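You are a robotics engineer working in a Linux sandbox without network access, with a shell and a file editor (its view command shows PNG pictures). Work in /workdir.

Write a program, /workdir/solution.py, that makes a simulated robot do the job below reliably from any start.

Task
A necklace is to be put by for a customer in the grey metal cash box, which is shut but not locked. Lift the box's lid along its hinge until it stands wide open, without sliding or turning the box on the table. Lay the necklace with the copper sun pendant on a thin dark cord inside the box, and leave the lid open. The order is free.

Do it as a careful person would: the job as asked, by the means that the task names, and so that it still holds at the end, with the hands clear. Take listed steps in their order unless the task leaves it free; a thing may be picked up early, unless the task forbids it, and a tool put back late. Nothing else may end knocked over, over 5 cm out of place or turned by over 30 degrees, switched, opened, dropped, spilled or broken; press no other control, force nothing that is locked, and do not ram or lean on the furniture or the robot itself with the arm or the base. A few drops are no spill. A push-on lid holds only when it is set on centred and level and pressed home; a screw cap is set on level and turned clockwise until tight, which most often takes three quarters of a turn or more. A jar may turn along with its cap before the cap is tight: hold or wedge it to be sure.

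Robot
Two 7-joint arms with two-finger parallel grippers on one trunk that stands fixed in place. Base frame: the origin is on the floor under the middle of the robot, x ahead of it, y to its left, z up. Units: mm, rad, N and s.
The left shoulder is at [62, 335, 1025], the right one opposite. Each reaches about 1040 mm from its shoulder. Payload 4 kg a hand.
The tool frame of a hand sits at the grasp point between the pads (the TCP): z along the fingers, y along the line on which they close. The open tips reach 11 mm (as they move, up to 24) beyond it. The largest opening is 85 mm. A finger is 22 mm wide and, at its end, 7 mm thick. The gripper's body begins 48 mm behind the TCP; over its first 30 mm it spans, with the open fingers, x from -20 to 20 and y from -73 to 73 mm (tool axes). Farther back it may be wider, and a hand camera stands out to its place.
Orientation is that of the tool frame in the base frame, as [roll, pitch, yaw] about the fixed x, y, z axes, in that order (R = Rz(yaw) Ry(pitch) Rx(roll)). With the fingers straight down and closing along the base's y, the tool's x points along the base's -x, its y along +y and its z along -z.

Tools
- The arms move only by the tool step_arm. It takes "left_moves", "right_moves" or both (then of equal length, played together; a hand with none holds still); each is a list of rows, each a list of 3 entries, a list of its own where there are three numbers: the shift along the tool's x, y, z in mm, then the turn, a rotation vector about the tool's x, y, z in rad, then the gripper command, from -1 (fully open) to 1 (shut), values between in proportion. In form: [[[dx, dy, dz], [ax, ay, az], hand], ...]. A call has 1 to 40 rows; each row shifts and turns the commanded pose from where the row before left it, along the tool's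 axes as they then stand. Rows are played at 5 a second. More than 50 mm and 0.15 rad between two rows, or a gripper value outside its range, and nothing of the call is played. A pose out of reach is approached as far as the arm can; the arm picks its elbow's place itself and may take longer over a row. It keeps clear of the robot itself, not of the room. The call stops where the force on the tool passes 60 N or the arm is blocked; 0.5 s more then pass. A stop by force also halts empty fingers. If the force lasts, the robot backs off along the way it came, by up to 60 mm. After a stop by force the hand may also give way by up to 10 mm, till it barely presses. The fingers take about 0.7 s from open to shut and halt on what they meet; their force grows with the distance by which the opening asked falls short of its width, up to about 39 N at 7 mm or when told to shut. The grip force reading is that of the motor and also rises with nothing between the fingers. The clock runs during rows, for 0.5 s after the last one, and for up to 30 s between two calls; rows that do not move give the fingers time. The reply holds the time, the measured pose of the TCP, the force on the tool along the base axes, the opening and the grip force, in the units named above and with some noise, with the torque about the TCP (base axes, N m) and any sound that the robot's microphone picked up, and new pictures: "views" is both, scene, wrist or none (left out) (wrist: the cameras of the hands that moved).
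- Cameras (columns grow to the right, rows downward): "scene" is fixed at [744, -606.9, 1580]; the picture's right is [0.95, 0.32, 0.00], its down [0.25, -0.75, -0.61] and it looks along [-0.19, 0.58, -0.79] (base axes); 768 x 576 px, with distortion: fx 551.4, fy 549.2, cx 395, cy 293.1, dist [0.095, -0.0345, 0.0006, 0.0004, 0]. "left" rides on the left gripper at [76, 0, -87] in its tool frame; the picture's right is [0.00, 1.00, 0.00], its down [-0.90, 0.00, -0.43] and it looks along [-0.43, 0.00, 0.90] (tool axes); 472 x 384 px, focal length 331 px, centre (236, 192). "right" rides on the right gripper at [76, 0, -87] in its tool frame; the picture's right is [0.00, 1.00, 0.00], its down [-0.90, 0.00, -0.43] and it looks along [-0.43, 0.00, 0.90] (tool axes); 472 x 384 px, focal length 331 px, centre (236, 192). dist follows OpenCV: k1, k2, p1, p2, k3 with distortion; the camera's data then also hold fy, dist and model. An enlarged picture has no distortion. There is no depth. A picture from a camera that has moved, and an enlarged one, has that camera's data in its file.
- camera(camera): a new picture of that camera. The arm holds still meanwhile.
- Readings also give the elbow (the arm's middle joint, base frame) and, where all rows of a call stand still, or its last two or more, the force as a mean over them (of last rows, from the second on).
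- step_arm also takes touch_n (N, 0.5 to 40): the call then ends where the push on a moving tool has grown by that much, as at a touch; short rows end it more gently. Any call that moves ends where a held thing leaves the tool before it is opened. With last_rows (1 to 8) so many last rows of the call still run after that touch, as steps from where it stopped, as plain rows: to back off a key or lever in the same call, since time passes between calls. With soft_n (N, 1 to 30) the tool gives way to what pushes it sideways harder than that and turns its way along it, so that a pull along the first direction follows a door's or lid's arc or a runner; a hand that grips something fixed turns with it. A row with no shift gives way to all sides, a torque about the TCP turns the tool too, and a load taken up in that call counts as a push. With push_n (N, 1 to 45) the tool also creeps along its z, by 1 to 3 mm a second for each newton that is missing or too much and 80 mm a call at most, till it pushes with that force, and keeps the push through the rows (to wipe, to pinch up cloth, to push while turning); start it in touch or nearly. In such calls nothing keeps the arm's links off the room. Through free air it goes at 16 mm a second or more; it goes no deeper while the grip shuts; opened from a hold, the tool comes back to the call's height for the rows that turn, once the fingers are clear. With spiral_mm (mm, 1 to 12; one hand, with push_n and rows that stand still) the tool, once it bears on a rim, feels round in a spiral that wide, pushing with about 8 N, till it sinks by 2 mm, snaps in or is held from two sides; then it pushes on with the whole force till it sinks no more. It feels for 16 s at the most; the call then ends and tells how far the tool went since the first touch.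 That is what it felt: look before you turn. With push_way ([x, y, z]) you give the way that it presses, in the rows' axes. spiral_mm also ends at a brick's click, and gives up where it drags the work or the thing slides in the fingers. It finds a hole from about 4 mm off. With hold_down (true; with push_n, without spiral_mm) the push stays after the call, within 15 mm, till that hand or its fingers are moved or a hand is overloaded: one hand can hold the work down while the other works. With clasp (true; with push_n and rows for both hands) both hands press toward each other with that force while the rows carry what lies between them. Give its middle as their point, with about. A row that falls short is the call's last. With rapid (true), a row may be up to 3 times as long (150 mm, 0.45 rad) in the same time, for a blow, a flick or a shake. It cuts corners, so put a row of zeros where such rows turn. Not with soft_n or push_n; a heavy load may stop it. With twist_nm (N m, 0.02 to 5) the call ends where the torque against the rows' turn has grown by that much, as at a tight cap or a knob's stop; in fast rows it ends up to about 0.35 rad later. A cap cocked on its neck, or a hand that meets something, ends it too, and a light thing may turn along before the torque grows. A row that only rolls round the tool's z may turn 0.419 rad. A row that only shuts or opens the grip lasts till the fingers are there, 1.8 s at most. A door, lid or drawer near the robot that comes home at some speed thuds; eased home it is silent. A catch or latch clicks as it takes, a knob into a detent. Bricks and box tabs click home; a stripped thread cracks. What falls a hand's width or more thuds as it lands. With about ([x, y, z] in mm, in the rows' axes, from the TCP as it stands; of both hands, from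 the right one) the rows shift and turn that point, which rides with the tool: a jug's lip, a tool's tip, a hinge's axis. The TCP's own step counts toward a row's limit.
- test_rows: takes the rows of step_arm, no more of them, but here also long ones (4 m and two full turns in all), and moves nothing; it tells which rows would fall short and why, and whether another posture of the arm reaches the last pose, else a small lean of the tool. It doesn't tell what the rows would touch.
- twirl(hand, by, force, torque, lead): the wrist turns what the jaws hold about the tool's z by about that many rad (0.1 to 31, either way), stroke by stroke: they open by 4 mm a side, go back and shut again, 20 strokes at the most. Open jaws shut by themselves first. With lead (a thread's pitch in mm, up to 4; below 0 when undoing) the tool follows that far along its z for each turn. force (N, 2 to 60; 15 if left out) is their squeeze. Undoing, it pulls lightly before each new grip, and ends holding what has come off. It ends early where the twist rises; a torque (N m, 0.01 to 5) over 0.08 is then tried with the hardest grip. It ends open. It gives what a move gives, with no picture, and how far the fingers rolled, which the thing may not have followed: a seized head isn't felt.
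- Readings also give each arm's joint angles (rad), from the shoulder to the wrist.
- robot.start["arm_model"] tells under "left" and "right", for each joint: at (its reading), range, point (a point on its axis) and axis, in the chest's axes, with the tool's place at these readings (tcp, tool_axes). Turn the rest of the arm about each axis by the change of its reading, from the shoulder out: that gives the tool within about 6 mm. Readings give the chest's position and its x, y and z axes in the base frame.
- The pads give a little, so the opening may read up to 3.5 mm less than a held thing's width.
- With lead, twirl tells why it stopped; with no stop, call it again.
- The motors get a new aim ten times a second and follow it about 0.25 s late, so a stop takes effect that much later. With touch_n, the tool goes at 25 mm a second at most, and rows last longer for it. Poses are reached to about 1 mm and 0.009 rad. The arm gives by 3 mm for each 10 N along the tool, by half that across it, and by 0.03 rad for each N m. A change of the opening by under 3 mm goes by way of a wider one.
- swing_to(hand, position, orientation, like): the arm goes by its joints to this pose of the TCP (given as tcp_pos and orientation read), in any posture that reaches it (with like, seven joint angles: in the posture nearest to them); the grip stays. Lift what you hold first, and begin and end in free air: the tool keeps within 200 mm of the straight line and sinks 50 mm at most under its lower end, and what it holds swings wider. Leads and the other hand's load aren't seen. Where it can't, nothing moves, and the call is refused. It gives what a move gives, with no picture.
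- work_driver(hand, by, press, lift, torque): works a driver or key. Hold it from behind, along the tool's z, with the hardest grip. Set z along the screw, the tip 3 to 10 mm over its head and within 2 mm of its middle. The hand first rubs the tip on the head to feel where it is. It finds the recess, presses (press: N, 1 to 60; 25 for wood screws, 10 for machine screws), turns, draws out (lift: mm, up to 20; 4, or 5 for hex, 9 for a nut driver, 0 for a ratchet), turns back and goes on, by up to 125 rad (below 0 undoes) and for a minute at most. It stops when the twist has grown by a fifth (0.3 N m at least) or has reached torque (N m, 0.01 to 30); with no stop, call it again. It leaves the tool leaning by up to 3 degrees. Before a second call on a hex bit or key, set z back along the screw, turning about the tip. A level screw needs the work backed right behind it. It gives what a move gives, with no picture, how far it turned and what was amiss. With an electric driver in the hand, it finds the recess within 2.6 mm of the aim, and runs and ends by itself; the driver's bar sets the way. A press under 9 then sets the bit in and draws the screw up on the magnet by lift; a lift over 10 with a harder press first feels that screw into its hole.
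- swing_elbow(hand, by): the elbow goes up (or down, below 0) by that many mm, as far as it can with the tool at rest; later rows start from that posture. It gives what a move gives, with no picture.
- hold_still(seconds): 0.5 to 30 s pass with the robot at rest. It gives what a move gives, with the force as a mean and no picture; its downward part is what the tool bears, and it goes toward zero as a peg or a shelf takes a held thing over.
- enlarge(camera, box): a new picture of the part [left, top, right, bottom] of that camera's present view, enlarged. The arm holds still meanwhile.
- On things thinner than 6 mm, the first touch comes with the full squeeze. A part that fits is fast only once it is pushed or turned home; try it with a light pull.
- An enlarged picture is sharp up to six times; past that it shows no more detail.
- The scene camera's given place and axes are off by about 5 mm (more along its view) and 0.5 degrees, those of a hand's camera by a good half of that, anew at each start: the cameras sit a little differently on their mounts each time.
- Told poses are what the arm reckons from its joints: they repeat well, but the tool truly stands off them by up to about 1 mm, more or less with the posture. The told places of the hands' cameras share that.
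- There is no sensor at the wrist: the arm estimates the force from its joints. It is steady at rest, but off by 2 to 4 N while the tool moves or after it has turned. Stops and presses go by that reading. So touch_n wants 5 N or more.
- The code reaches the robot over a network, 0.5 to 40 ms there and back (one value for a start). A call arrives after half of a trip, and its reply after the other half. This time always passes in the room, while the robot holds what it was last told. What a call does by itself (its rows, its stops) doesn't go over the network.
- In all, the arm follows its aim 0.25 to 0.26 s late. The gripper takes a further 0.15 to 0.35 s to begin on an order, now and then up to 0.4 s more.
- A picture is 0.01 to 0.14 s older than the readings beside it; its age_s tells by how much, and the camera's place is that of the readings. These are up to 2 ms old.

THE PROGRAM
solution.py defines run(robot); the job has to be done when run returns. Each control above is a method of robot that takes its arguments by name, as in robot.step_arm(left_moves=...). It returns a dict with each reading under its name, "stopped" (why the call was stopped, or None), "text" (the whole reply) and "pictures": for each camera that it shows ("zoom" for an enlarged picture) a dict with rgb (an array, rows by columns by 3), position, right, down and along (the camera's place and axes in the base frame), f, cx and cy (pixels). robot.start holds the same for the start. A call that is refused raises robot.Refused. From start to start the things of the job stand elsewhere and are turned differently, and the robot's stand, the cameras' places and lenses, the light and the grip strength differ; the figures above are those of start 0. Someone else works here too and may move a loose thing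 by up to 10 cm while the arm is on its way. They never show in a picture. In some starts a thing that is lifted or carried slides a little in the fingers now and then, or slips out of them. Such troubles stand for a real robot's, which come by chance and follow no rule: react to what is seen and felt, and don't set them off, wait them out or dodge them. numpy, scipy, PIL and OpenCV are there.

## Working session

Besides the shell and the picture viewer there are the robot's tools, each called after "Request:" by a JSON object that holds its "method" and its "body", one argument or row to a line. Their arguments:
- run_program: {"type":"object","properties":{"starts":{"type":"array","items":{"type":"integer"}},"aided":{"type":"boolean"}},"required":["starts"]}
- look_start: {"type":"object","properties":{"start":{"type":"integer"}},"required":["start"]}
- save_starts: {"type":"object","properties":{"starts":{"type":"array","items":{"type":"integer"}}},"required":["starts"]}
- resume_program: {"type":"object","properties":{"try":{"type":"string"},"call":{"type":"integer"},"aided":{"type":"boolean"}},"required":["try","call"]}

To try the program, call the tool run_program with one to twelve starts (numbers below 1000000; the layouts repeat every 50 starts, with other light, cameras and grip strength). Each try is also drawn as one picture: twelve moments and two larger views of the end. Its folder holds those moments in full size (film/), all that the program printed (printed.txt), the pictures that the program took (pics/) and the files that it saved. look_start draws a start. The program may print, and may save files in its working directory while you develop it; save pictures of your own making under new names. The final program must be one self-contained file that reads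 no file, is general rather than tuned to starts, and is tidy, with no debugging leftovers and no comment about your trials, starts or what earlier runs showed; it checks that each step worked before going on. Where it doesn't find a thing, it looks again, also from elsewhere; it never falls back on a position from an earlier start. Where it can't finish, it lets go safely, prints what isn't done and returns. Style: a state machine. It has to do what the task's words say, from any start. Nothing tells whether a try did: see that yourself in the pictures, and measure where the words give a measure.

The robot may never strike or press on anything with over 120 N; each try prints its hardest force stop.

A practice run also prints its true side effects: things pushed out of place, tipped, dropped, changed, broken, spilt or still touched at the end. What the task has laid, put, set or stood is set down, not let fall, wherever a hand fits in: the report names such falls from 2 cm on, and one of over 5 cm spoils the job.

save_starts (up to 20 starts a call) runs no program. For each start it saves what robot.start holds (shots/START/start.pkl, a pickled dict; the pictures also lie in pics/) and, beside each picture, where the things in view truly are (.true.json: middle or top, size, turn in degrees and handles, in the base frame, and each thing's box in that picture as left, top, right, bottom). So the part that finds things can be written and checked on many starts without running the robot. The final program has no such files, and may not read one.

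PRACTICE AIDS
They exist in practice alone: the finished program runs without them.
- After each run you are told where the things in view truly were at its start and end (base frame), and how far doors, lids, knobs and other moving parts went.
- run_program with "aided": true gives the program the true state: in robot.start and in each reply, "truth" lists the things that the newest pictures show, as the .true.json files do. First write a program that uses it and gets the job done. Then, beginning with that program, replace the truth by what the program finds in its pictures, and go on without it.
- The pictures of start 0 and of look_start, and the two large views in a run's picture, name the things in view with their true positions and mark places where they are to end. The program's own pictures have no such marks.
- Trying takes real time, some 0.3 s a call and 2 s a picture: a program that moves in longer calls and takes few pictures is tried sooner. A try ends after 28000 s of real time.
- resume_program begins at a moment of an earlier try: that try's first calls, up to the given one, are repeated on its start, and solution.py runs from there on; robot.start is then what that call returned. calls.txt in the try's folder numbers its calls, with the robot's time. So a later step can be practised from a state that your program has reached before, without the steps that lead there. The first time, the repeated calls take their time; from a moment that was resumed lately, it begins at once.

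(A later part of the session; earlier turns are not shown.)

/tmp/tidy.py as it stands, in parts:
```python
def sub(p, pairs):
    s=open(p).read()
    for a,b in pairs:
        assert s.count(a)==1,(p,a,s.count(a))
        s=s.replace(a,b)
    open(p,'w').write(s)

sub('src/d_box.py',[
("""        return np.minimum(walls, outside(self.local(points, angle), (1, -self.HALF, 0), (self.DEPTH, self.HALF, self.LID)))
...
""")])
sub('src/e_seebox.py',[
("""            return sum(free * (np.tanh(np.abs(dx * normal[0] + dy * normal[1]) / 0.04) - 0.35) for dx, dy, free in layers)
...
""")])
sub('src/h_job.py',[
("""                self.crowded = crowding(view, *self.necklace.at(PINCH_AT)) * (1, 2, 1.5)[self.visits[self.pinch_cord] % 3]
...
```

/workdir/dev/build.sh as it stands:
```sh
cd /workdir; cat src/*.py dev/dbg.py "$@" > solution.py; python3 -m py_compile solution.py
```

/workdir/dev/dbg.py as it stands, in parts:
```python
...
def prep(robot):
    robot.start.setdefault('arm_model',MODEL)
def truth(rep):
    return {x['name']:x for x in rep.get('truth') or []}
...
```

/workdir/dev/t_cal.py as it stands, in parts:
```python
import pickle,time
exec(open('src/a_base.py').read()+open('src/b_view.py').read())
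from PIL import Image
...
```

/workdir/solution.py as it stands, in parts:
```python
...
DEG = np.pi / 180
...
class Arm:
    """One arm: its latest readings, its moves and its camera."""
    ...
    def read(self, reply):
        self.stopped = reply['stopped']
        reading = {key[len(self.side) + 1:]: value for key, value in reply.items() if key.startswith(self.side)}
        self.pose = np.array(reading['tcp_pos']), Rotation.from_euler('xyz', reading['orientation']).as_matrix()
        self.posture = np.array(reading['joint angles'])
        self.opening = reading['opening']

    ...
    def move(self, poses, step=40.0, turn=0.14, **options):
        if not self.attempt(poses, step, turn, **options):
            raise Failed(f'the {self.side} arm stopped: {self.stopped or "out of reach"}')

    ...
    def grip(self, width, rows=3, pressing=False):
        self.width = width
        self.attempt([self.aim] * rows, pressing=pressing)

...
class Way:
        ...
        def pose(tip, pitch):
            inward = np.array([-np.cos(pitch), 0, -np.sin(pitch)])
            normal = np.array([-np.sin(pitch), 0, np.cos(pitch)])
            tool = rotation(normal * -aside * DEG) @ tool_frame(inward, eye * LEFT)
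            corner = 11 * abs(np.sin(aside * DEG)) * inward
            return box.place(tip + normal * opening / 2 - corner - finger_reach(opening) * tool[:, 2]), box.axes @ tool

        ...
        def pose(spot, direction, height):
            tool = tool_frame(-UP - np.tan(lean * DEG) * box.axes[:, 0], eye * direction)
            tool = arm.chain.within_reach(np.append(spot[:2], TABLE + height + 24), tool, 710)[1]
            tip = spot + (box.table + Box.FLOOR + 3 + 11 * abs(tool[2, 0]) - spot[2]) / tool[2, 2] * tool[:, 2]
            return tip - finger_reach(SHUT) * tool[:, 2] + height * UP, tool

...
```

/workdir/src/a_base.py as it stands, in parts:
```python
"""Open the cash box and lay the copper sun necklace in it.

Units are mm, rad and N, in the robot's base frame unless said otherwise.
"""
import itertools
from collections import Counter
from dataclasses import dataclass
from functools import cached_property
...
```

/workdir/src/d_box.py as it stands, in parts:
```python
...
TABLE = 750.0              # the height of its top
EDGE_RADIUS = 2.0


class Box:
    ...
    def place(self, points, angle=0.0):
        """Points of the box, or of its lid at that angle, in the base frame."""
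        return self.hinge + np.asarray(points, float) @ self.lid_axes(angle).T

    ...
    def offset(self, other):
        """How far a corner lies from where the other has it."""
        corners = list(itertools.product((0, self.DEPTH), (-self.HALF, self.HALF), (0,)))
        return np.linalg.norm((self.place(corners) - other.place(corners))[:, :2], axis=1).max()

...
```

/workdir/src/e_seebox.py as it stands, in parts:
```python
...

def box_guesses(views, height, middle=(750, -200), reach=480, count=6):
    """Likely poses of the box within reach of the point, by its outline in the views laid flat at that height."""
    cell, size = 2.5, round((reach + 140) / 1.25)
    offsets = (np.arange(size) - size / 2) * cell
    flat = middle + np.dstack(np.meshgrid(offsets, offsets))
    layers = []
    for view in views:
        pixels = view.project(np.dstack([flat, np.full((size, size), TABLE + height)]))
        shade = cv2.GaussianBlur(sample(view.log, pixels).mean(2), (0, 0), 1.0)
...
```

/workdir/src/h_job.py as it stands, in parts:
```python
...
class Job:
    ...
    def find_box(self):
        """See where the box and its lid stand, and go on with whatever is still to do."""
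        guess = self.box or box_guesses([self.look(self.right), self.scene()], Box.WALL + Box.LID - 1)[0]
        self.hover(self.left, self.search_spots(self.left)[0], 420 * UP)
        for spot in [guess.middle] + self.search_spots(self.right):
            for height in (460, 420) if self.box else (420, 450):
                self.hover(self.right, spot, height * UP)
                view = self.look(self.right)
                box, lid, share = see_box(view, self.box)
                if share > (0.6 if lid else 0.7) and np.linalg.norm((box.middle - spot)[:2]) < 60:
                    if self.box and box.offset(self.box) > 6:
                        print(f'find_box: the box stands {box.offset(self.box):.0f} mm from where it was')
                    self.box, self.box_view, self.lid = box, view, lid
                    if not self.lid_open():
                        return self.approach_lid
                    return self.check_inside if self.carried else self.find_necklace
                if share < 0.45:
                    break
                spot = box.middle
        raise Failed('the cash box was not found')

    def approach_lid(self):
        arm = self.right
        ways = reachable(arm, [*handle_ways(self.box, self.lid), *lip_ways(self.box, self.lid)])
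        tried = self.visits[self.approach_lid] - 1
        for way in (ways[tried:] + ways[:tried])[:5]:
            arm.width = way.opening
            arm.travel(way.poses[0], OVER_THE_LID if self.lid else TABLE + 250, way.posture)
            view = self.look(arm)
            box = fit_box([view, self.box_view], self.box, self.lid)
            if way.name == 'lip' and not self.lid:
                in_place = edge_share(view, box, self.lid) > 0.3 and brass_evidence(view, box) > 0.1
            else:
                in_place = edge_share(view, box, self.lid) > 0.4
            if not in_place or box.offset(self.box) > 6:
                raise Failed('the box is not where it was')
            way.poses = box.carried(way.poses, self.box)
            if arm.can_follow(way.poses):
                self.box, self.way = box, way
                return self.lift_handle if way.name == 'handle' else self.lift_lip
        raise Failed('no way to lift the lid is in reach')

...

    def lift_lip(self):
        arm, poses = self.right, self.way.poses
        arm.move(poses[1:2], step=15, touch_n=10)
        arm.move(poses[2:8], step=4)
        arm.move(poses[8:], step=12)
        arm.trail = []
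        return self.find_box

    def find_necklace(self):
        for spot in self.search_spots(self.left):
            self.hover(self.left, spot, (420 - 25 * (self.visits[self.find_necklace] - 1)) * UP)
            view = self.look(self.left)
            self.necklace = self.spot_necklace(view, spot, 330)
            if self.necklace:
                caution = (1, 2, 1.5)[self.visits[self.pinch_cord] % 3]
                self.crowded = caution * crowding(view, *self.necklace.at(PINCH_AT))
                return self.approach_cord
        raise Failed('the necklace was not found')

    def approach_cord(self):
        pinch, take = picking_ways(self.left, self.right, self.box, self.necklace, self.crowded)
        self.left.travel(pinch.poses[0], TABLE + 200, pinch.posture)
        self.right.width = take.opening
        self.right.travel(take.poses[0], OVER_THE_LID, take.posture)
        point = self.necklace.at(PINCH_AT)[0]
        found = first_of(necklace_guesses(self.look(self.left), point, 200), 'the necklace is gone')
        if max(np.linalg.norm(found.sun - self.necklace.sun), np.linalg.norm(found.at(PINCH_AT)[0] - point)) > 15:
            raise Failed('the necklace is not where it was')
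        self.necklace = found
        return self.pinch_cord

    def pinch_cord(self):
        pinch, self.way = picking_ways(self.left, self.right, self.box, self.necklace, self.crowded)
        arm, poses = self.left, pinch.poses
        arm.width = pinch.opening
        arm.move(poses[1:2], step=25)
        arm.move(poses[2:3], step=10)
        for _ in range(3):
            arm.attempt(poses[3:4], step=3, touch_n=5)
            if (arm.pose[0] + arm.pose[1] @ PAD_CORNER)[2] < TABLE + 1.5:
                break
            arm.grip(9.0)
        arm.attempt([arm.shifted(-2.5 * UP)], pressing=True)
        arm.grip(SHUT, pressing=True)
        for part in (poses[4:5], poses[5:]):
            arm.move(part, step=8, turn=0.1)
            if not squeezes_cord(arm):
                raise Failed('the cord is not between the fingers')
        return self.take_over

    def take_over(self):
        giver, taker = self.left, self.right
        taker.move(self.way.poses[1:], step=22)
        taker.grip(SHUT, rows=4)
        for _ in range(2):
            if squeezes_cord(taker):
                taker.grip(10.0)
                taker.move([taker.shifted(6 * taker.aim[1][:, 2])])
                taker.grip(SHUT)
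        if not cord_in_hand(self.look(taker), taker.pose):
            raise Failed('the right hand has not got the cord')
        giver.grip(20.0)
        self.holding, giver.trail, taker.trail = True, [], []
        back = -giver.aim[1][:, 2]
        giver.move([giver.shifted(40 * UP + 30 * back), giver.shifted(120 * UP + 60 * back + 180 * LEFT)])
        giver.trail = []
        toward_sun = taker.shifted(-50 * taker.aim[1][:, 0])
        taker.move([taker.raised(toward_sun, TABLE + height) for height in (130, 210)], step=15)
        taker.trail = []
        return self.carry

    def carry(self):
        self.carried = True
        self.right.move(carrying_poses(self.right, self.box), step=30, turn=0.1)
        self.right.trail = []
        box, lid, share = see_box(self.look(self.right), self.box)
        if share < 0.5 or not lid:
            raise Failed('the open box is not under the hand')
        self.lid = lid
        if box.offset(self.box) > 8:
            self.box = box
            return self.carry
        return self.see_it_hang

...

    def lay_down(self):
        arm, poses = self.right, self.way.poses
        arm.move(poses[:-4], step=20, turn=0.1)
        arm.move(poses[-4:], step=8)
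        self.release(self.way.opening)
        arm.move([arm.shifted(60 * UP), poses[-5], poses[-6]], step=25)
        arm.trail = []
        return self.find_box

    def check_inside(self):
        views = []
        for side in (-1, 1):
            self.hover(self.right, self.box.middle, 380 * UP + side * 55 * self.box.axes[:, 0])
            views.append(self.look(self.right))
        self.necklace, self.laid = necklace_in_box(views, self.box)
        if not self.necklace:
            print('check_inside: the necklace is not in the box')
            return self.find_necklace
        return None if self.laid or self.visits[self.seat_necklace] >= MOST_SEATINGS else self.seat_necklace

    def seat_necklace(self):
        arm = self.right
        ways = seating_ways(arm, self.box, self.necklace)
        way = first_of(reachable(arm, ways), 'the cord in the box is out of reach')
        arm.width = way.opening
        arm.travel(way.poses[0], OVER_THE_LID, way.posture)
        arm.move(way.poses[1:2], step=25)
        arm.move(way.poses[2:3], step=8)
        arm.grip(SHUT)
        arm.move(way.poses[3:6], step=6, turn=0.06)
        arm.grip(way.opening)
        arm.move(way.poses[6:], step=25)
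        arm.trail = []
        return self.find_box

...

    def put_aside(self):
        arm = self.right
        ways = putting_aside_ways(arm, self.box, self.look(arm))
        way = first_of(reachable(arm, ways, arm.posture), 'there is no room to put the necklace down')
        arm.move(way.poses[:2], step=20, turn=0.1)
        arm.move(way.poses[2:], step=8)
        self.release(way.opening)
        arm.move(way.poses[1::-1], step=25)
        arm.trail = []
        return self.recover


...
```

View /tmp/m.png

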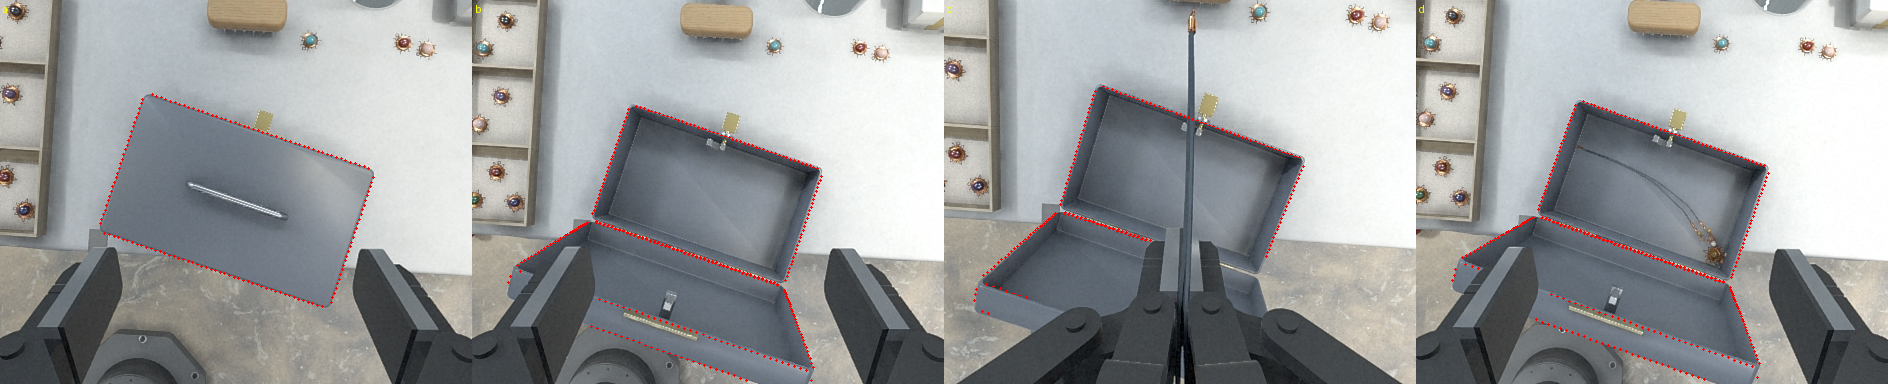

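```bash
cd /workdir && cp solution.py /tmp/solution_063.py && python3 - <<'E'
exec(open('/tmp/tidy.py').read().split("sub('src/d_box")[0])
sub('src/a_base.py',[('''"""Open the cash box and lay the copper sun necklace in it.

''','''"""Open the cash box and lay the copper sun necklace in it.

The right hand finds the box by its edges and raises the lid along the hinge's arc, by the handle or by the lip.
The left hand finds the necklace by its pendant and cord, pinches the cord up and passes it to the right hand,
which lowers it into the box and looks whether all of it lies there. The class Job holds the states.

''')])
sub('src/e_seebox.py',[("def box_guesses(views, height, middle=(750, -200), reach=480, count=6):","def box_guesses(views, height, middle=WORK_MIDDLE, reach=WORK_RADIUS, count=6):")])
sub('src/d_box.py',[("""EDGE_RADIUS = 2.0
""","""WORK_MIDDLE, WORK_RADIUS = (750, -200), 480        # a circle round all the table that the right hand can work on
EDGE_RADIUS = 2.0          # of the box's rounded edges
""")])
sub('src/h_job.py',[("if self.box and box.offset(self.box) > 6:","if self.box and box.offset(self.box) > 10:"),
("""    def approach_lid(self):
""",'''    def approach_lid(self):
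        """Bring the hand before the handle or the lip, and see from there that the box still stands in place."""
'''),
("""    def lift_lip(self):
""",'''    def lift_lip(self):
        """One finger bears the lid until it is past upright."""
'''),
("""    def find_necklace(self):
""",'''    def find_necklace(self):
        """Look for the necklace from above, spot by spot."""
'''),
("""    def approach_cord(self):
""",'''    def approach_cord(self):
        """Bring both hands near the cord, and see from there that it still lies in place."""
'''),
("""    def pinch_cord(self):
""",'''    def pinch_cord(self):
        """Feel for the table, shut the pads' corners on the cord and raise it."""
'''),
("""    def take_over(self):
""",'''    def take_over(self):
        """The left hand lets go only once the right camera shows the cord behind the right pads."""
'''),
("""    def carry(self):
""",'''    def carry(self):
        """Bring the necklace over the box, and see that the box stands open below it."""
'''),
("""    def lay_down(self):
""",'''    def lay_down(self):
        """Lower the necklace to the box's floor, let go and draw the hand out."""
'''),
("""    def check_inside(self):
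""",'''    def check_inside(self):
        """Look into the box from two sides."""
'''),
("""    def seat_necklace(self):
""",'''    def seat_necklace(self):
        """Draw in a necklace that does not lie wholly on the floor."""
'''),
("""    def put_aside(self):
""",'''    def put_aside(self):
        """Set a necklace that cannot be laid in the box down on the table."""
''')])
E
cat src/*.py > solution.py; python3 dev/lint.py; awk 'length>120{print FNR": "$0}' solution.py; grep -n -i -E 'open\(|truth|note\(|imwrite|start [0-9]|trial' solution.py; md5sum solution.py
```

```text
arity solve 249
1396 lines
1120:        if not self.lid_open():
1127:    def lid_open(self):
1180:                    if not self.lid_open():
1329:        lid = Box.WIDE_OPEN if self.lid_open() else self.lid
05cd888faeca3249a21bf45eedbb81e5  solution.py
```

Request:
{"method": "run_program", "body": {
  "starts": [200030,210032,220033,230035,240036,250038,260002,270006,280012,290014]
}}

```text
start 200030: the program ran to its end; ended at 130 s after 82 calls; force stops 0; side effects: none; picture: runs/064_start200030/film.png
truly, at the start (base frame, mm): lid of the cash box middle [661.0, -359.0, 828.0], turned to -0.0 degrees (shut 0.0, open 100.0); copper sun necklace middle [691.0, 284.0, 753.0], turned -90.0 degrees; cash box middle [664.0, -360.0, 777.0], turned 75.0 degrees; turquoise shell pendant middle [580.0, 82.0, 757.0], turned -90.0 degrees; drop charm middle [577.0, 113.0, 756.0], turned -90.0 degrees; malachite sun pendant middle [585.0, 28.0, 758.0], turned -90.0 degrees; dolphin charm middle [586.0, 103.0, 756.0], turned -90.0 degrees; green stone pendant middle [581.0, 135.0, 759.0], turned -90.0 degrees; shell charm middle [602.0, 98.0, 756.0], turned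 -90.0 degrees; linen liner middle [602.0, 100.0, 753.0], turned -90.0 degrees; seahorse charm middle [609.0, 108.0, 758.0], turned -90.0 degrees; copper sun charm middle [616.0, 86.0, 758.0], turned -90.0 degrees; lapis sun pendant middle [585.0, -27.0, 758.0], turned -90.0 degrees; linen liner middle [602.0, -2.0, 754.0], turned -90.0 degrees; fish bead middle [626.0, 62.0, 757.0], turned -90.0 degrees; lapis pendant middle [622.0, 132.0, 758.0], turned -90.0 degrees
truly, at the end (base frame, mm): lid of the cash box middle [553.0, -329.0, 878.0], turned to 100.0 degrees (shut 0.0, open 100.0); copper sun necklace middle [634.0, -362.0, 757.0], turned -31.0 degrees; open cash box top [660.0, -359.0, 753.0], turned 75.0 degrees; cash box middle [664.0, -360.0, 777.0], turned 75.0 degrees; cash box key middle [731.0, -371.0, 785.0], turned to 90.0 degrees (shut 0.0, open 90.0); oval hoop earring middle [688.0, 328.0, 752.0], turned -90.0 degrees; oval hoop earring middle [691.0, 309.0, 752.0], turned -90.0 degrees; large hoop earring middle [690.0, 363.0, 751.0], turned -90.0 degrees; oblong hoop earring middle [723.0, 329.0, 751.0], turned -90.0 degrees; thick hoop earring middle [726.0, 360.0, 752.0], turned -90.0 degrees; oblong hoop earring middle [726.0, 314.0, 751.0], turned -90.0 degrees; wire heart earring middle [634.0, 318.0, 753.0], turned -90.0 degrees; thick hoop earring middle [719.0, 380.0, 752.0], turned -90.0 degrees; large hoop earring middle [692.0, 387.0, 751.0], turned -90.0 degrees; wire heart earring middle [633.0, 353.0, 752.0], turned -90.0 degrees; turquoise wrapped pendant middle [822.0, -372.0, 754.0], turned -90.0 degrees
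truly, parts that move: lid of the cash box turns from 0 (shut) to 100 (open) degrees: -0 at the start, -0 to 100 on the way, 100 at the end; cash box key turns from 0 (shut) to 90 (open) degrees: 90 at the start, 90 to 90 on the way, 90 at the end

start 210032: the program ran to its end; ended at 132 s after 84 calls; force stops 0; side effects: none; picture: runs/064_start210032/film.png
truly, at the start (base frame, mm): lid of the cash box middle [726.0, -382.0, 828.0], turned to -0.0 degrees (shut 0.0, open 100.0); copper sun necklace middle [741.0, 234.0, 753.0], turned -90.0 degrees; cash box middle [729.0, -381.0, 777.0], turned 106.0 degrees; turquoise shell pendant middle [630.0, 32.0, 757.0], turned -90.0 degrees; drop charm middle [627.0, 63.0, 756.0], turned -90.0 degrees; green stone pendant middle [631.0, 85.0, 759.0], turned -90.0 degrees; dolphin charm middle [636.0, 53.0, 756.0], turned -90.0 degrees; malachite sun pendant middle [635.0, -22.0, 758.0], turned -90.0 degrees; shell charm middle [652.0, 48.0, 756.0], turned -90.0 degrees; seahorse charm middle [659.0, 58.0, 758.0], turned -90.0 degrees; linen liner middle [652.0, 50.0, 753.0], turned -90.0 degrees; copper sun charm middle [666.0, 35.0, 758.0], turned -90.0 degrees; lapis pendant middle [672.0, 82.0, 758.0], turned -90.0 degrees; fish bead middle [676.0, 12.0, 757.0], turned -90.0 degrees; enamel charm middle [691.0, 28.0, 756.0], turned -90.0 degrees; copper bangle middle [647.0, 150.0, 756.0], turned -90.0 degrees
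truly, at the end (base frame, mm): lid of the cash box middle [617.0, -414.0, 878.0], turned to 100.0 degrees (shut 0.0, open 100.0); copper sun necklace middle [729.0, -369.0, 757.0], turned -135.0 degrees; open cash box top [724.0, -382.0, 753.0], turned 107.0 degrees; cash box middle [728.0, -381.0, 777.0], turned 107.0 degrees; cash box key middle [791.0, -355.0, 785.0], turned to 90.0 degrees (shut 0.0, open 90.0); jewellery brush middle [890.0, -340.0, 767.0], turned -90.0 degrees; rose quartz earring middle [693.0, 355.0, 754.0], turned -90.0 degrees; wire heart earring middle [683.0, 303.0, 752.0], turned -90.0 degrees; large hoop earring middle [742.0, 337.0, 751.0], turned -90.0 degrees; large hoop earring middle [740.0, 313.0, 751.0], turned -90.0 degrees; turquoise wrapped pendant middle [872.0, -423.0, 754.0], turned -90.0 degrees; wire heart earring middle [684.0, 268.0, 753.0], turned -90.0 degrees; rose quartz earring middle [686.0, 408.0, 754.0], turned -90.0 degrees; fluted hoop earring middle [636.0, 360.0, 751.0], turned -90.0 degrees; beaded ring earring middle [633.0, 305.0, 752.0], turned -90.0 degrees; oval hoop earring middle [738.0, 278.0, 752.0], turned -90.0 degrees
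truly, parts that move: lid of the cash box turns from 0 (shut) to 100 (open) degrees: -0 at the start, -0 to 100 on the way, 100 at the end; cash box key turns from 0 (shut) to 90 (open) degrees: 90 at the start, 90 to 90 on the way, 90 at the end

start 220033: the program ran to its end; ended at 177 s after 100 calls; force stops 0; side effects: none; picture: runs/064_start220033/film.png
truly, at the start (base frame, mm): lid of the cash box middle [722.0, -267.0, 828.0], turned to -0.0 degrees (shut 0.0, open 100.0); copper sun necklace middle [791.0, 334.0, 753.0], turned -90.0 degrees; cash box middle [725.0, -267.0, 777.0], turned 87.0 degrees; turquoise shell pendant middle [680.0, 132.0, 757.0], turned -90.0 degrees; malachite sun pendant middle [685.0, 78.0, 758.0], turned -90.0 degrees; drop charm middle [677.0, 163.0, 756.0], turned -90.0 degrees; dolphin charm middle [686.0, 153.0, 756.0], turned -90.0 degrees; green stone pendant middle [681.0, 185.0, 759.0], turned -90.0 degrees; lapis sun pendant middle [685.0, 23.0, 758.0], turned -90.0 degrees; shell charm middle [702.0, 148.0, 756.0], turned -90.0 degrees; linen liner middle [702.0, 48.0, 754.0], turned -90.0 degrees; linen liner middle [702.0, 150.0, 753.0], turned -90.0 degrees; seahorse charm middle [709.0, 158.0, 758.0], turned -90.0 degrees; copper sun charm middle [716.0, 135.0, 758.0], turned -90.0 degrees; fish bead middle [726.0, 112.0, 757.0], turned -90.0 degrees; garnet sun pendant middle [725.0, 50.0, 758.0], turned -90.0 degrees
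truly, at the end (base frame, mm): lid of the cash box middle [609.0, -264.0, 878.0], turned to 100.0 degrees (shut 0.0, open 100.0); copper sun necklace middle [708.0, -274.0, 757.0], turned -16.0 degrees; open cash box top [720.0, -269.0, 753.0], turned 87.0 degrees; cash box middle [724.0, -269.0, 777.0], turned 87.0 degrees; cash box key middle [792.0, -265.0, 785.0], turned to 90.0 degrees (shut 0.0, open 90.0); beaded ring earring middle [684.0, 378.0, 752.0], turned -90.0 degrees; wire heart earring middle [734.0, 368.0, 753.0], turned -90.0 degrees; copper bangle middle [697.0, 250.0, 756.0], turned -90.0 degrees; beaded ring earring middle [683.0, 405.0, 752.0], turned -90.0 degrees; linen liner middle [702.0, 252.0, 754.0], turned -90.0 degrees; wide plain copper ring middle [777.0, 251.0, 765.0], turned -90.0 degrees; wire heart earring middle [733.0, 403.0, 752.0], turned -90.0 degrees; jasper copper ring middle [790.0, 275.0, 757.0], turned -90.0 degrees; oval hoop earring middle [791.0, 359.0, 752.0], turned -90.0 degrees; oval hoop earring middle [788.0, 378.0, 752.0], turned -90.0 degrees; rose quartz earring middle [743.0, 455.0, 754.0], turned -90.0 degrees
truly, parts that move: lid of the cash box turns from 0 (shut) to 100 (open) degrees: -0 at the start, -0 to 100 on the way, 100 at the end; cash box key turns from 0 (shut) to 90 (open) degrees: 90 at the start, 90 to 90 on the way, 90 at the end

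start 230035: the program ran to its end; ended at 152 s after 85 calls; force stops 0; side effects: copper sun necklace was let fall 2 cm into its place; picture: runs/064_start230035/film.png
truly, at the start (base frame, mm): lid of the cash box middle [742.0, -417.0, 828.0], turned to -0.0 degrees (shut 0.0, open 100.0); copper sun necklace middle [791.0, 284.0, 753.0], turned -90.0 degrees; cash box middle [740.0, -419.0, 777.0], turned -47.0 degrees; turquoise shell pendant middle [680.0, 82.0, 757.0], turned -90.0 degrees; malachite sun pendant middle [685.0, 28.0, 758.0], turned -90.0 degrees; lapis sun pendant middle [685.0, -27.0, 758.0], turned -90.0 degrees; cash box key middle [695.0, -470.0, 785.0], turned to 90.0 degrees (shut 0.0, open 90.0); dolphin charm middle [686.0, 103.0, 756.0], turned -90.0 degrees; green stone pendant middle [681.0, 135.0, 759.0], turned -90.0 degrees; linen liner middle [702.0, -2.0, 754.0], turned -90.0 degrees
truly, at the end (base frame, mm): lid of the cash box middle [825.0, -340.0, 878.0], turned to 100.0 degrees (shut 0.0, open 100.0); copper sun necklace middle [728.0, -413.0, 757.0], turned -106.0 degrees; open cash box top [743.0, -416.0, 753.0], turned -48.0 degrees; cash box middle [740.0, -419.0, 777.0], turned -48.0 degrees; cash box key middle [695.0, -469.0, 785.0], turned to 90.0 degrees (shut 0.0, open 90.0); beaded ring earring middle [684.0, 328.0, 752.0], turned -90.0 degrees; beaded ring earring middle [683.0, 355.0, 752.0], turned -90.0 degrees; wire heart earring middle [734.0, 318.0, 753.0], turned -90.0 degrees; wire heart earring middle [733.0, 353.0, 752.0], turned -90.0 degrees; rose quartz earring middle [743.0, 405.0, 754.0], turned -90.0 degrees; fluted hoop earring middle [686.0, 410.0, 751.0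], turned -90.0 degrees; oval hoop earring middle [788.0, 328.0, 752.0], turned -90.0 degrees; oval hoop earring middle [791.0, 309.0, 752.0], turned -90.0 degrees; large hoop earring middle [791.0, 363.0, 751.0], turned -90.0 degrees; fluted hoop earring middle [688.0, 441.0, 751.0], turned -90.0 degrees; large hoop earring middle [792.0, 387.0, 751.0], turned -90.0 degrees
truly, parts that move: lid of the cash box turns from 0 (shut) to 100 (open) degrees: -0 at the start, -0 to 100 on the way, 100 at the end; cash box key turns from 0 (shut) to 90 (open) degrees: 90 at the start, 90 to 90 on the way, 90 at the end

start 240036: the program ran to its end; ended at 131 s after 79 calls; force stops 0; side effects: none; picture: runs/064_start240036/film.png
truly, at the start (base frame, mm): lid of the cash box middle [675.0, -185.0, 828.0], turned to -0.0 degrees (shut 0.0, open 100.0); copper sun necklace middle [741.0, 334.0, 753.0], turned -90.0 degrees; cash box middle [672.0, -184.0, 777.0], turned -104.0 degrees; cash box key middle [605.0, -174.0, 785.0], turned to 90.0 degrees (shut 0.0, open 90.0); turquoise shell pendant middle [630.0, 132.0, 757.0], turned -90.0 degrees; malachite sun pendant middle [635.0, 78.0, 758.0], turned -90.0 degrees; lapis sun pendant middle [635.0, 23.0, 758.0], turned -90.0 degrees; drop charm middle [627.0, 163.0, 756.0], turned -90.0 degrees; dolphin charm middle [636.0, 153.0, 756.0], turned -90.0 degrees; green stone pendant middle [631.0, 185.0, 759.0], turned -90.0 degrees; linen liner middle [652.0, 48.0, 754.0], turned -90.0 degrees; shell charm middle [652.0, 148.0, 756.0], turned -90.0 degrees; linen liner middle [652.0, 150.0, 753.0], turned -90.0 degrees; seahorse charm middle [659.0, 158.0, 758.0], turned -90.0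 degrees; copper sun charm middle [666.0, 135.0, 758.0], turned -90.0 degrees; fish bead middle [676.0, 112.0, 757.0], turned -90.0 degrees
truly, at the end (base frame, mm): lid of the cash box middle [784.0, -213.0, 878.0], turned to 100.0 degrees (shut 0.0, open 100.0); copper sun necklace middle [657.0, -192.0, 757.0], turned -33.0 degrees; open cash box top [676.0, -185.0, 753.0], turned -104.0 degrees; cash box middle [672.0, -184.0, 777.0], turned -104.0 degrees; cash box key middle [605.0, -175.0, 785.0], turned to 90.0 degrees (shut 0.0, open 90.0); wide plain copper ring middle [727.0, 251.0, 765.0], turned -90.0 degrees; wire heart earring middle [684.0, 368.0, 753.0], turned -90.0 degrees; jasper copper ring middle [740.0, 275.0, 757.0], turned -90.0 degrees; oval hoop earring middle [741.0, 359.0, 752.0], turned -90.0 degrees; oval hoop earring middle [738.0, 378.0, 752.0], turned -90.0 degrees; wire heart earring middle [683.0, 403.0, 752.0], turned -90.0 degrees; beaded ring earring middle [634.0, 378.0, 752.0], turned -90.0 degrees; copper bangle middle [647.0, 250.0, 756.0], turned -90.0 degrees; carnelian copper ring middle [788.0, 263.0, 766.0], turned -91.0 degrees; linen liner middle [652.0, 252.0, 754.0], turned -90.0 degrees; amethyst copper ring middle [747.0, 248.0, 757.0], turned -90.0 degrees
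truly, parts that move: lid of the cash box turns from 0 (shut) to 100 (open) degrees: -0 at the start, -0 to 100 on the way, 100 at the end; cash box key turns from 0 (shut) to 90 (open) degrees: 90 at the start, 90 to 90 on the way, 90 at the end

start 250038: the program ran to its end; ended at 160 s after 89 calls; force stops 0; side effects: none; picture: runs/064_start250038/film.png
truly, at the start (base frame, mm): lid of the cash box middle [716.0, -292.0, 828.0], turned to -0.0 degrees (shut 0.0, open 100.0); copper sun necklace middle [791.0, 284.0, 753.0], turned -90.0 degrees; cash box middle [719.0, -293.0, 777.0], turned 75.0 degrees; malachite sun pendant middle [685.0, 28.0, 758.0], turned -90.0 degrees; turquoise shell pendant middle [680.0, 82.0, 757.0], turned -90.0 degrees; malachite stone charm middle [695.0, 67.0, 757.0], turned -90.0 degrees; lapis sun pendant middle [685.0, -27.0, 758.0], turned -90.0 degrees; drop charm middle [677.0, 113.0, 756.0], turned -90.0 degrees; dolphin charm middle [686.0, 103.0, 756.0], turned -90.0 degrees; linen liner middle [702.0, -2.0, 754.0], turned -90.0 degrees; green stone pendant middle [681.0, 135.0, 759.0], turned -90.0 degrees; shell charm middle [702.0, 98.0, 756.0], turned -90.0 degrees; linen liner middle [702.0, 100.0, 753.0], turned -90.0 degrees; copper sun charm middle [716.0, 86.0, 758.0], turned -90.0 degrees; fish bead middle [726.0, 62.0, 757.0], turned -90.0 degrees; seahorse charm middle [709.0, 108.0, 758.0], turned -90.0 degrees
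truly, at the end (base frame, mm): lid of the cash box middle [606.0, -263.0, 878.0], turned to 100.0 degrees (shut 0.0, open 100.0); copper sun necklace middle [686.0, -296.0, 757.0], turned -31.0 degrees; open cash box top [714.0, -292.0, 753.0], turned 75.0 degrees; cash box middle [718.0, -293.0, 777.0], turned 75.0 degrees; cash box key middle [785.0, -304.0, 785.0], turned to 90.0 degrees (shut 0.0, open 90.0); beaded ring earring middle [684.0, 328.0, 752.0], turned -90.0 degrees; beaded ring earring middle [683.0, 355.0, 752.0], turned -90.0 degrees; wire heart earring middle [734.0, 318.0, 753.0], turned -90.0 degrees; wire heart earring middle [733.0, 353.0, 752.0], turned -90.0 degrees; fluted hoop earring middle [686.0, 410.0, 751.0], turned -90.0 degrees; rose quartz earring middle [743.0, 405.0, 754.0], turned -90.0 degrees; oval hoop earring middle [788.0, 328.0, 752.0], turned -90.0 degrees; oval hoop earring middle [791.0, 309.0, 752.0], turned -90.0 degrees; large hoop earring middle [790.0, 363.0, 751.0], turned -90.0 degrees; fluted hoop earring middle [688.0, 442.0, 751.0], turned -90.0 degrees; large hoop earring middle [792.0, 387.0, 751.0], turned -90.0 degrees
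truly, parts that move: lid of the cash box turns from 0 (shut) to 100 (open) degrees: -0 at the start, -0 to 100 on the way, 100 at the end; cash box key turns from 0 (shut) to 90 (open) degrees: 90 at the start, 90 to 90 on the way, 90 at the end

start 260002: the program ran to its end; ended at 151 s after 84 calls; force stops 0; side effects: none; picture: runs/064_start260002/film.png
truly, at the start (base frame, mm): lid of the cash box middle [663.0, -379.0, 828.0], turned to -0.0 degrees (shut 0.0, open 100.0); copper sun necklace middle [741.0, 234.0, 753.0], turned -90.0 degrees; cash box middle [666.0, -380.0, 777.0], turned 84.0 degrees; turquoise shell pendant middle [630.0, 32.0, 757.0], turned -90.0 degrees; malachite sun pendant middle [635.0, -22.0, 758.0], turned -90.0 degrees; drop charm middle [627.0, 63.0, 756.0], turned -90.0 degrees; lapis sun pendant middle [635.0, -77.0, 758.0], turned -90.0 degrees; dolphin charm middle [636.0, 53.0, 756.0], turned -90.0 degrees; green stone pendant middle [631.0, 85.0, 759.0], turned -90.0 degrees; linen liner middle [652.0, -52.0, 754.0], turned -90.0 degrees; shell charm middle [652.0, 48.0, 756.0], turned -90.0 degrees; linen liner middle [652.0, 50.0, 753.0], turned -90.0 degrees; seahorse charm middle [659.0, 58.0, 758.0], turned -90.0 degrees; copper sun charm middle [666.0, 35.0, 758.0], turned -90.0 degrees; fish bead middle [676.0, 12.0, 757.0], turned -90.0 degrees; garnet sun pendant middle [675.0, -50.0, 758.0], turned -90.0 degrees
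truly, at the end (base frame, mm): lid of the cash box middle [550.0, -367.0, 878.0], turned to 100.0 degrees (shut 0.0, open 100.0); copper sun necklace middle [634.0, -383.0, 757.0], turned -19.0 degrees; open cash box top [660.0, -378.0, 753.0], turned 84.0 degrees; cash box middle [665.0, -379.0, 777.0], turned 84.0 degrees; cash box key middle [733.0, -379.0, 785.0], turned to 90.0 degrees (shut 0.0, open 90.0); rose quartz earring middle [693.0, 355.0, 754.0], turned -90.0 degrees; wire heart earring middle [683.0, 303.0, 752.0], turned -90.0 degrees; large hoop earring middle [742.0, 337.0, 751.0], turned -90.0 degrees; large hoop earring middle [740.0, 313.0, 751.0], turned -90.0 degrees; wire heart earring middle [684.0, 268.0, 753.0], turned -90.0 degrees; rose quartz earring middle [686.0, 408.0, 754.0], turned -90.0 degrees; fluted hoop earring middle [636.0, 360.0, 751.0], turned -90.0 degrees; beaded ring earring middle [633.0, 305.0, 752.0], turned -90.0 degrees; oval hoop earring middle [738.0, 278.0, 752.0], turned -90.0 degrees; thick hoop earring middle [769.0, 330.0, 752.0], turned -90.0 degrees; beaded ring earring middle [634.0, 278.0, 752.0], turned -90.0 degrees
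truly, parts that move: lid of the cash box turns from 0 (shut) to 100 (open) degrees: -0 at the start, -0 to 100 on the way, 100 at the end; cash box key turns from 0 (shut) to 90 (open) degrees: 90 at the start, 90 to 90 on the way, 90 at the end

start 270006: the program ran to its end; ended at 133 s after 85 calls; force stops 0; side effects: none; picture: runs/064_start270006/film.png
truly, at the start (base frame, mm): lid of the cash box middle [706.0, -302.0, 828.0], turned to -0.0 degrees (shut 0.0, open 100.0); copper sun necklace middle [691.0, 334.0, 753.0], turned -90.0 degrees; cash box middle [709.0, -302.0, 777.0], turned 90.0 degrees; lapis sun pendant middle [585.0, 23.0, 758.0], turned -90.0 degrees; malachite sun pendant middle [585.0, 78.0, 758.0], turned -90.0 degrees; turquoise shell pendant middle [580.0, 132.0, 757.0], turned -90.0 degrees; linen liner middle [602.0, 48.0, 754.0], turned -90.0 degrees; cash box key middle [777.0, -295.0, 785.0], turned to 90.0 degrees (shut 0.0, open 90.0); dolphin charm middle [586.0, 153.0, 756.0], turned -90.0 degrees; garnet sun pendant middle [625.0, 50.0, 758.0], turned -90.0 degrees; green stone pendant middle [581.0, 185.0, 759.0], turned -90.0 degrees; shell charm middle [602.0, 148.0, 756.0], turned -90.0 degrees; fish bead middle [626.0, 112.0, 757.0], turned -90.0 degrees; linen liner middle [602.0, 150.0, 753.0], turned -90.0 degrees
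truly, at the end (base frame, mm): lid of the cash box middle [592.0, -304.0, 878.0], turned to 100.0 degrees (shut 0.0, open 100.0); copper sun necklace middle [673.0, -311.0, 757.0], turned -14.0 degrees; open cash box top [704.0, -303.0, 753.0], turned 91.0 degrees; cash box middle [708.0, -303.0, 777.0], turned 91.0 degrees; cash box key middle [775.0, -295.0, 785.0], turned to 90.0 degrees (shut 0.0, open 90.0); jewellery brush middle [840.0, -240.0, 767.0], turned -90.0 degrees; turquoise wrapped pendant middle [822.0, -323.0, 754.0], turned -90.0 degrees; water jug middle [910.0, -385.0, 822.0], turned 110.0 degrees; carnelian copper ring middle [738.0, 263.0, 766.0], turned -91.0 degrees; wide plain copper ring middle [677.0, 251.0, 765.0], turned -90.0 degrees; jasper copper ring middle [690.0, 275.0, 757.0], turned -90.0 degrees; oval hoop earring middle [691.0, 359.0, 752.0], turned -90.0 degrees; narrow plain copper ring middle [751.0, 282.0, 760.0], turned -90.0 degrees; oval hoop earring middle [688.0, 378.0, 752.0], turned -90.0 degrees; oblong hoop earring middle [726.0, 364.0, 751.0], turned -90.0 degrees; moonstone silver ring middle [716.0, 261.0, 757.0], turned -90.0 degrees
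truly, parts that move: lid of the cash box turns from 0 (shut) to 100 (open) degrees: -0 at the start, -0 to 100 on the way, 100 at the end; cash box key turns from 0 (shut) to 90 (open) degrees: 90 at the start, 90 to 90 on the way, 90 at the end; start key of the ultrasonic cleaner slides from 0 (shut) to 2 (open) mm: -0 at the start, -0 to -0 on the way, -0 at the end

start 280012: the program ran to its end; ended at 156 s after 98 calls; force stops 0; side effects: none; picture: runs/064_start280012/film.png
truly, at the start (base frame, mm): lid of the cash box middle [752.0, -252.0, 828.0], turned to -0.0 degrees (shut 0.0, open 100.0); copper sun necklace middle [791.0, 284.0, 753.0], turned -90.0 degrees; cash box middle [751.0, -256.0, 777.0], turned -11.0 degrees; turquoise shell pendant middle [680.0, 82.0, 757.0], turned -90.0 degrees; drop charm middle [677.0, 113.0, 756.0], turned -90.0 degrees; green stone pendant middle [681.0, 135.0, 759.0], turned -90.0 degrees; malachite sun pendant middle [685.0, 28.0, 758.0], turned -90.0 degrees; dolphin charm middle [686.0, 103.0, 756.0], turned -90.0 degrees; shell charm middle [702.0, 98.0, 756.0], turned -90.0 degrees; lapis sun pendant middle [685.0, -27.0, 758.0], turned -90.0 degrees; linen liner middle [702.0, 100.0, 753.0], turned -90.0 degrees; seahorse charm middle [709.0, 108.0, 758.0], turned -90.0 degrees; linen liner middle [702.0, -2.0, 754.0], turned -90.0 degrees; copper sun charm middle [716.0, 85.0, 758.0], turned -90.0 degrees; fish bead middle [726.0, 62.0, 757.0], turned -90.0 degrees; lapis pendant middle [722.0, 132.0, 758.0], turned -90.0 degrees
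truly, at the end (base frame, mm): lid of the cash box middle [772.0, -139.0, 878.0], turned to 100.0 degrees (shut 0.0, open 100.0); copper sun necklace middle [740.0, -264.0, 757.0], turned -68.0 degrees; open cash box top [751.0, -248.0, 753.0], turned -11.0 degrees; cash box middle [750.0, -253.0, 777.0], turned -11.0 degrees; cash box key middle [744.0, -320.0, 785.0], turned to 90.0 degrees (shut 0.0, open 90.0); beaded ring earring middle [684.0, 328.0, 752.0], turned -90.0 degrees; beaded ring earring middle [683.0, 355.0, 752.0], turned -90.0 degrees; wire heart earring middle [734.0, 318.0, 753.0], turned -90.0 degrees; wire heart earring middle [733.0, 353.0, 752.0], turned -90.0 degrees; fluted hoop earring middle [686.0, 410.0, 751.0], turned -90.0 degrees; rose quartz earring middle [743.0, 405.0, 754.0], turned -90.0 degrees; oval hoop earring middle [788.0, 328.0, 752.0], turned -90.0 degrees; oval hoop earring middle [791.0, 309.0, 752.0], turned -90.0 degrees; large hoop earring middle [791.0, 363.0, 751.0], turned -90.0 degrees; large hoop earring middle [792.0, 387.0, 751.0], turned -90.0 degrees; copper bangle middle [697.0, 200.0, 756.0], turned -90.0 degrees
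truly, parts that move: lid of the cash box turns from 0 (shut) to 100 (open) degrees: -0 at the start, -0 to 100 on the way, 100 at the end; cash box key turns from 0 (shut) to 90 (open) degrees: 90 at the start, 90 to 90 on the way, 90 at the end
approach_lid: the box is not where it was

start 290014: the program ran to its end; ended at 127 s after 87 calls; force stops 0; side effects: none; picture: runs/064_start290014/film.png
truly, at the start (base frame, mm): lid of the cash box middle [751.0, -465.0, 828.0], turned to -0.0 degrees (shut 0.0, open 100.0); copper sun necklace middle [791.0, 234.0, 753.0], turned -90.0 degrees; cash box middle [750.0, -461.0, 777.0], turned -173.0 degrees; cash box key middle [735.0, -396.0, 785.0], turned to 90.0 degrees (shut 0.0, open 90.0); lapis sun pendant middle [685.0, -77.0, 758.0], turned -90.0 degrees; malachite sun pendant middle [685.0, -22.0, 758.0], turned -90.0 degrees; turquoise shell pendant middle [680.0, 32.0, 757.0], turned -90.0 degrees
truly, at the end (base frame, mm): lid of the cash box middle [764.0, -581.0, 878.0], turned to 100.0 degrees (shut 0.0, open 100.0); copper sun necklace middle [741.0, -446.0, 757.0], turned -97.0 degrees; open cash box top [750.0, -470.0, 753.0], turned -173.0 degrees; cash box middle [750.0, -466.0, 777.0], turned -173.0 degrees; cash box key middle [735.0, -400.0, 785.0], turned to 90.0 degrees (shut 0.0, open 90.0); beaded ring earring middle [683.0, 305.0, 752.0], turned -90.0 degrees; fluted hoop earring middle [686.0, 360.0, 751.0], turned -90.0 degrees; rose quartz earring middle [743.0, 355.0, 754.0], turned -90.0 degrees; wire heart earring middle [733.0, 303.0, 752.0], turned -90.0 degrees; beaded ring earring middle [684.0, 278.0, 752.0], turned -90.0 degrees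; fluted hoop earring middle [688.0, 392.0, 751.0], turned -90.0 degrees; wire heart earring middle [734.0, 268.0, 753.0], turned -90.0 degrees; rose quartz earring middle [736.0, 409.0, 754.0], turned -90.0 degrees; large hoop earring middle [792.0, 337.0, 751.0], turned -90.0 degrees; large hoop earring middle [790.0, 313.0, 751.0], turned -90.0 degrees; oval hoop earring middle [788.0, 278.0, 752.0], turned -90.0 degrees
truly, parts that move: lid of the cash box turns from 0 (shut) to 100 (open) degrees: -0 at the start, -0 to 100 on the way, 100 at the end; cash box key turns from 0 (shut) to 90 (open) degrees: 90 at the start, 90 to 90 on the way, 90 at the end
```

```bash
cd /workdir && cp solution.py /tmp/solution_064.py; head -32 runs/064_start290014/calls.txt | tr '\n' ';'; cat > dev/x5.py <<'E'
_read=Arm.read
def read(self,reply):
    self.reply=reply; _read(self,reply)
Arm.read=read
class T(Job):
    def lift_handle(self):
        arm, poses = self.right, self.way.poses
        print(self.way.rank, self.box.values, self.box.facing/DEG, np.round(poses[1][1].T@self.box.axes,2).tolist())
        def where(tag):
            t=truth(self.robot.camera(camera='scene'))
            print(tag, np.round((arm.pose[0]-arm.aim[0])@self.box.axes,1), 'F',np.round(np.array(arm.reply['right_force'])@self.box.axes,1), t['cash box']['centre'][:2], [v for k,v in t.get('lid of the cash box',{}).items() if isinstance(v,(int,float))],arm.opening)
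        arm.move(poses[1:2], step=15, touch_n=10); where('at')
        arm.grip(4.0, rows=4); where('grip')
        for a,b in ((2,5),(5,8),(8,11)): arm.move(poses[a:b], step=12); where(b)
        arm.grip(15.0); where('loose')
        for a,b in ((11,15),(15,19),(19,23),(23,25),(25,26),(26,27)): arm.move(poses[a:b], step=12); where(b)
def run(robot):
    prep(robot); T(robot).run()
E
sh dev/build.sh dev/x5.py
```

```text
1 0.0 s camera;2 0.1 s camera;3 0.2 s camera;4 0.3 s camera;5 8.3 s swing_to;6 9.1 s step_arm;7 9.9 s step_arm;8 10.6 s step_arm;9 10.6 s test_rows;10 15.5 s step_arm;11 16.4 s step_arm;12 16.4 s camera;13 18.9 s step_arm;14 18.9 s camera;15 19.0 s test_rows;16 21.9 s step_arm;17 23.8 s step_arm;18 26.2 s step_arm;19 27.6 s step_arm;20 31.9 s step_arm;21 32.6 s step_arm;22 34.1 s step_arm;23 34.1 s test_rows;24 36.0 s step_arm;25 36.7 s step_arm;26 36.7 s camera;27 37.8 s step_arm;28 37.8 s camera;29 38.9 s enlarge;30 39.5 s test_rows;31 41.1 s step_arm;32 42.2 s step_arm;
```

Request:
{"method": "run_program", "body": {
  "starts": [290014],
  "aided": true
}}

```text
start 290014: the program ran to its end; ended at 39 s after 39 calls; force stops 0; side effects: none; picture: runs/065_start290014/film.png
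truly, at the start (base frame, mm): lid of the cash box middle [751.0, -465.0, 828.0], turned to -0.0 degrees (shut 0.0, open 100.0); copper sun necklace middle [791.0, 234.0, 753.0], turned -90.0 degrees; cash box middle [750.0, -461.0, 777.0], turned -173.0 degrees; cash box key middle [735.0, -396.0, 785.0], turned to 90.0 degrees (shut 0.0, open 90.0); lapis sun pendant middle [685.0, -77.0, 758.0], turned -90.0 degrees; malachite sun pendant middle [685.0, -22.0, 758.0], turned -90.0 degrees; turquoise shell pendant middle [680.0, 32.0, 757.0], turned -90.0 degrees
truly, at the end (base frame, mm): lid of the cash box middle [753.0, -467.0, 828.0], turned to -0.0 degrees (shut 0.0, open 100.0); copper sun necklace middle [791.0, 234.0, 753.0], turned -90.0 degrees; cash box middle [752.0, -464.0, 777.0], turned -172.0 degrees; malachite wrapped pendant middle [920.0, -685.0, 754.0], turned -90.0 degrees; rose quartz wrapped pendant middle [920.0, -570.0, 754.0], turned -90.0 degrees; garnet wrapped pendant middle [926.0, -541.0, 754.0], turned -90.0 degrees; cash box key middle [736.0, -398.0, 785.0], turned to 90.0 degrees (shut 0.0, open 90.0); box lid middle [995.0, -635.0, 797.0], turned -90.0 degrees; gift box middle [995.0, -635.0, 773.0], turned -90.0 degrees; beaded ring earring middle [683.0, 305.0, 752.0], turned -90.0 degrees; fluted hoop earring middle [686.0, 360.0, 751.0], turned -90.0 degrees; rose quartz earring middle [743.0, 355.0, 754.0], turned -90.0 degrees; wire heart earring middle [733.0, 303.0, 752.0], turned -90.0 degrees; beaded ring earring middle [684.0, 278.0, 752.0], turned -90.0 degrees; fluted hoop earring middle [688.0, 392.0, 751.0], turned -90.0 degrees; wire heart earring middle [734.0, 268.0, 753.0], turned -90.0 degrees
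truly, parts that move: lid of the cash box turns from 0 (shut) to 100 (open) degrees: -0 at the start, -0 to 37.3 on the way, -0 at the end; cash box key turns from 0 (shut) to 90 (open) degrees: 90 at the start, 90 to 90 on the way, 90 at the end
0.75 [ 753.8 -467.8  750.9    1.7] 97.10883800206251 [[0.18, -0.71, 0.68], [-0.97, 0.0, 0.26], [-0.18, -0.71, -0.68]]
at [0.5 0.6 0.1] F [ 1.1  1.8 -0.3] [750.0, -461.0] [-0.0] 25.5
grip [0. 0. 0.] F [5.3 2.9 0. ] [750.0, -462.0] [-0.0] 8.1
5 [0. 0. 0.] F [ 4.1  0.7 -4.9] [751.0, -464.0] [11.5] 8.1
8 [0. 0. 0.] F [ 1.5  0.5 -8.4] [751.0, -464.0] [26.4] 8.1
11 [0. 0. 0.] F [ 0.9 -0.4 -9. ] [752.0, -463.0] [37.3] 8.1
loose [-0.1 -0.1  0.1] F [ 1.1 -0.3 -0.1] [752.0, -464.0] [-0.0] 14.8
15 [ 1.1 -0.3  0.3] F [1.6 1.  0.5] [752.0, -464.0] [-0.0] 14.8
19 [-0.6 -0.3  1.3] F [1.5 0.9 0.3] [752.0, -464.0] [-0.0] 14.8
23 [-0.6 -0.1  0.4] F [1.9 0.1 0.4] [752.0, -464.0] [-0.0] 14.8
25 [-0.1 -0.5  1.3] F [0.4 0.6 1.8] [752.0, -464.0] [-0.0] 14.8
26 [ 0.  -0.5 -0.2] F [ 0.5 -0.3  1.6] [752.0, -464.0] [-0.0] 14.8
27 [-1.  -0.6  0.9] F [ 0.6 -0.2 -0.4] [752.0, -464.0] [-0.0] 14.8
Not done: the lid was not seen standing wide open.
Not done: the necklace was not seen lying in the box.
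```

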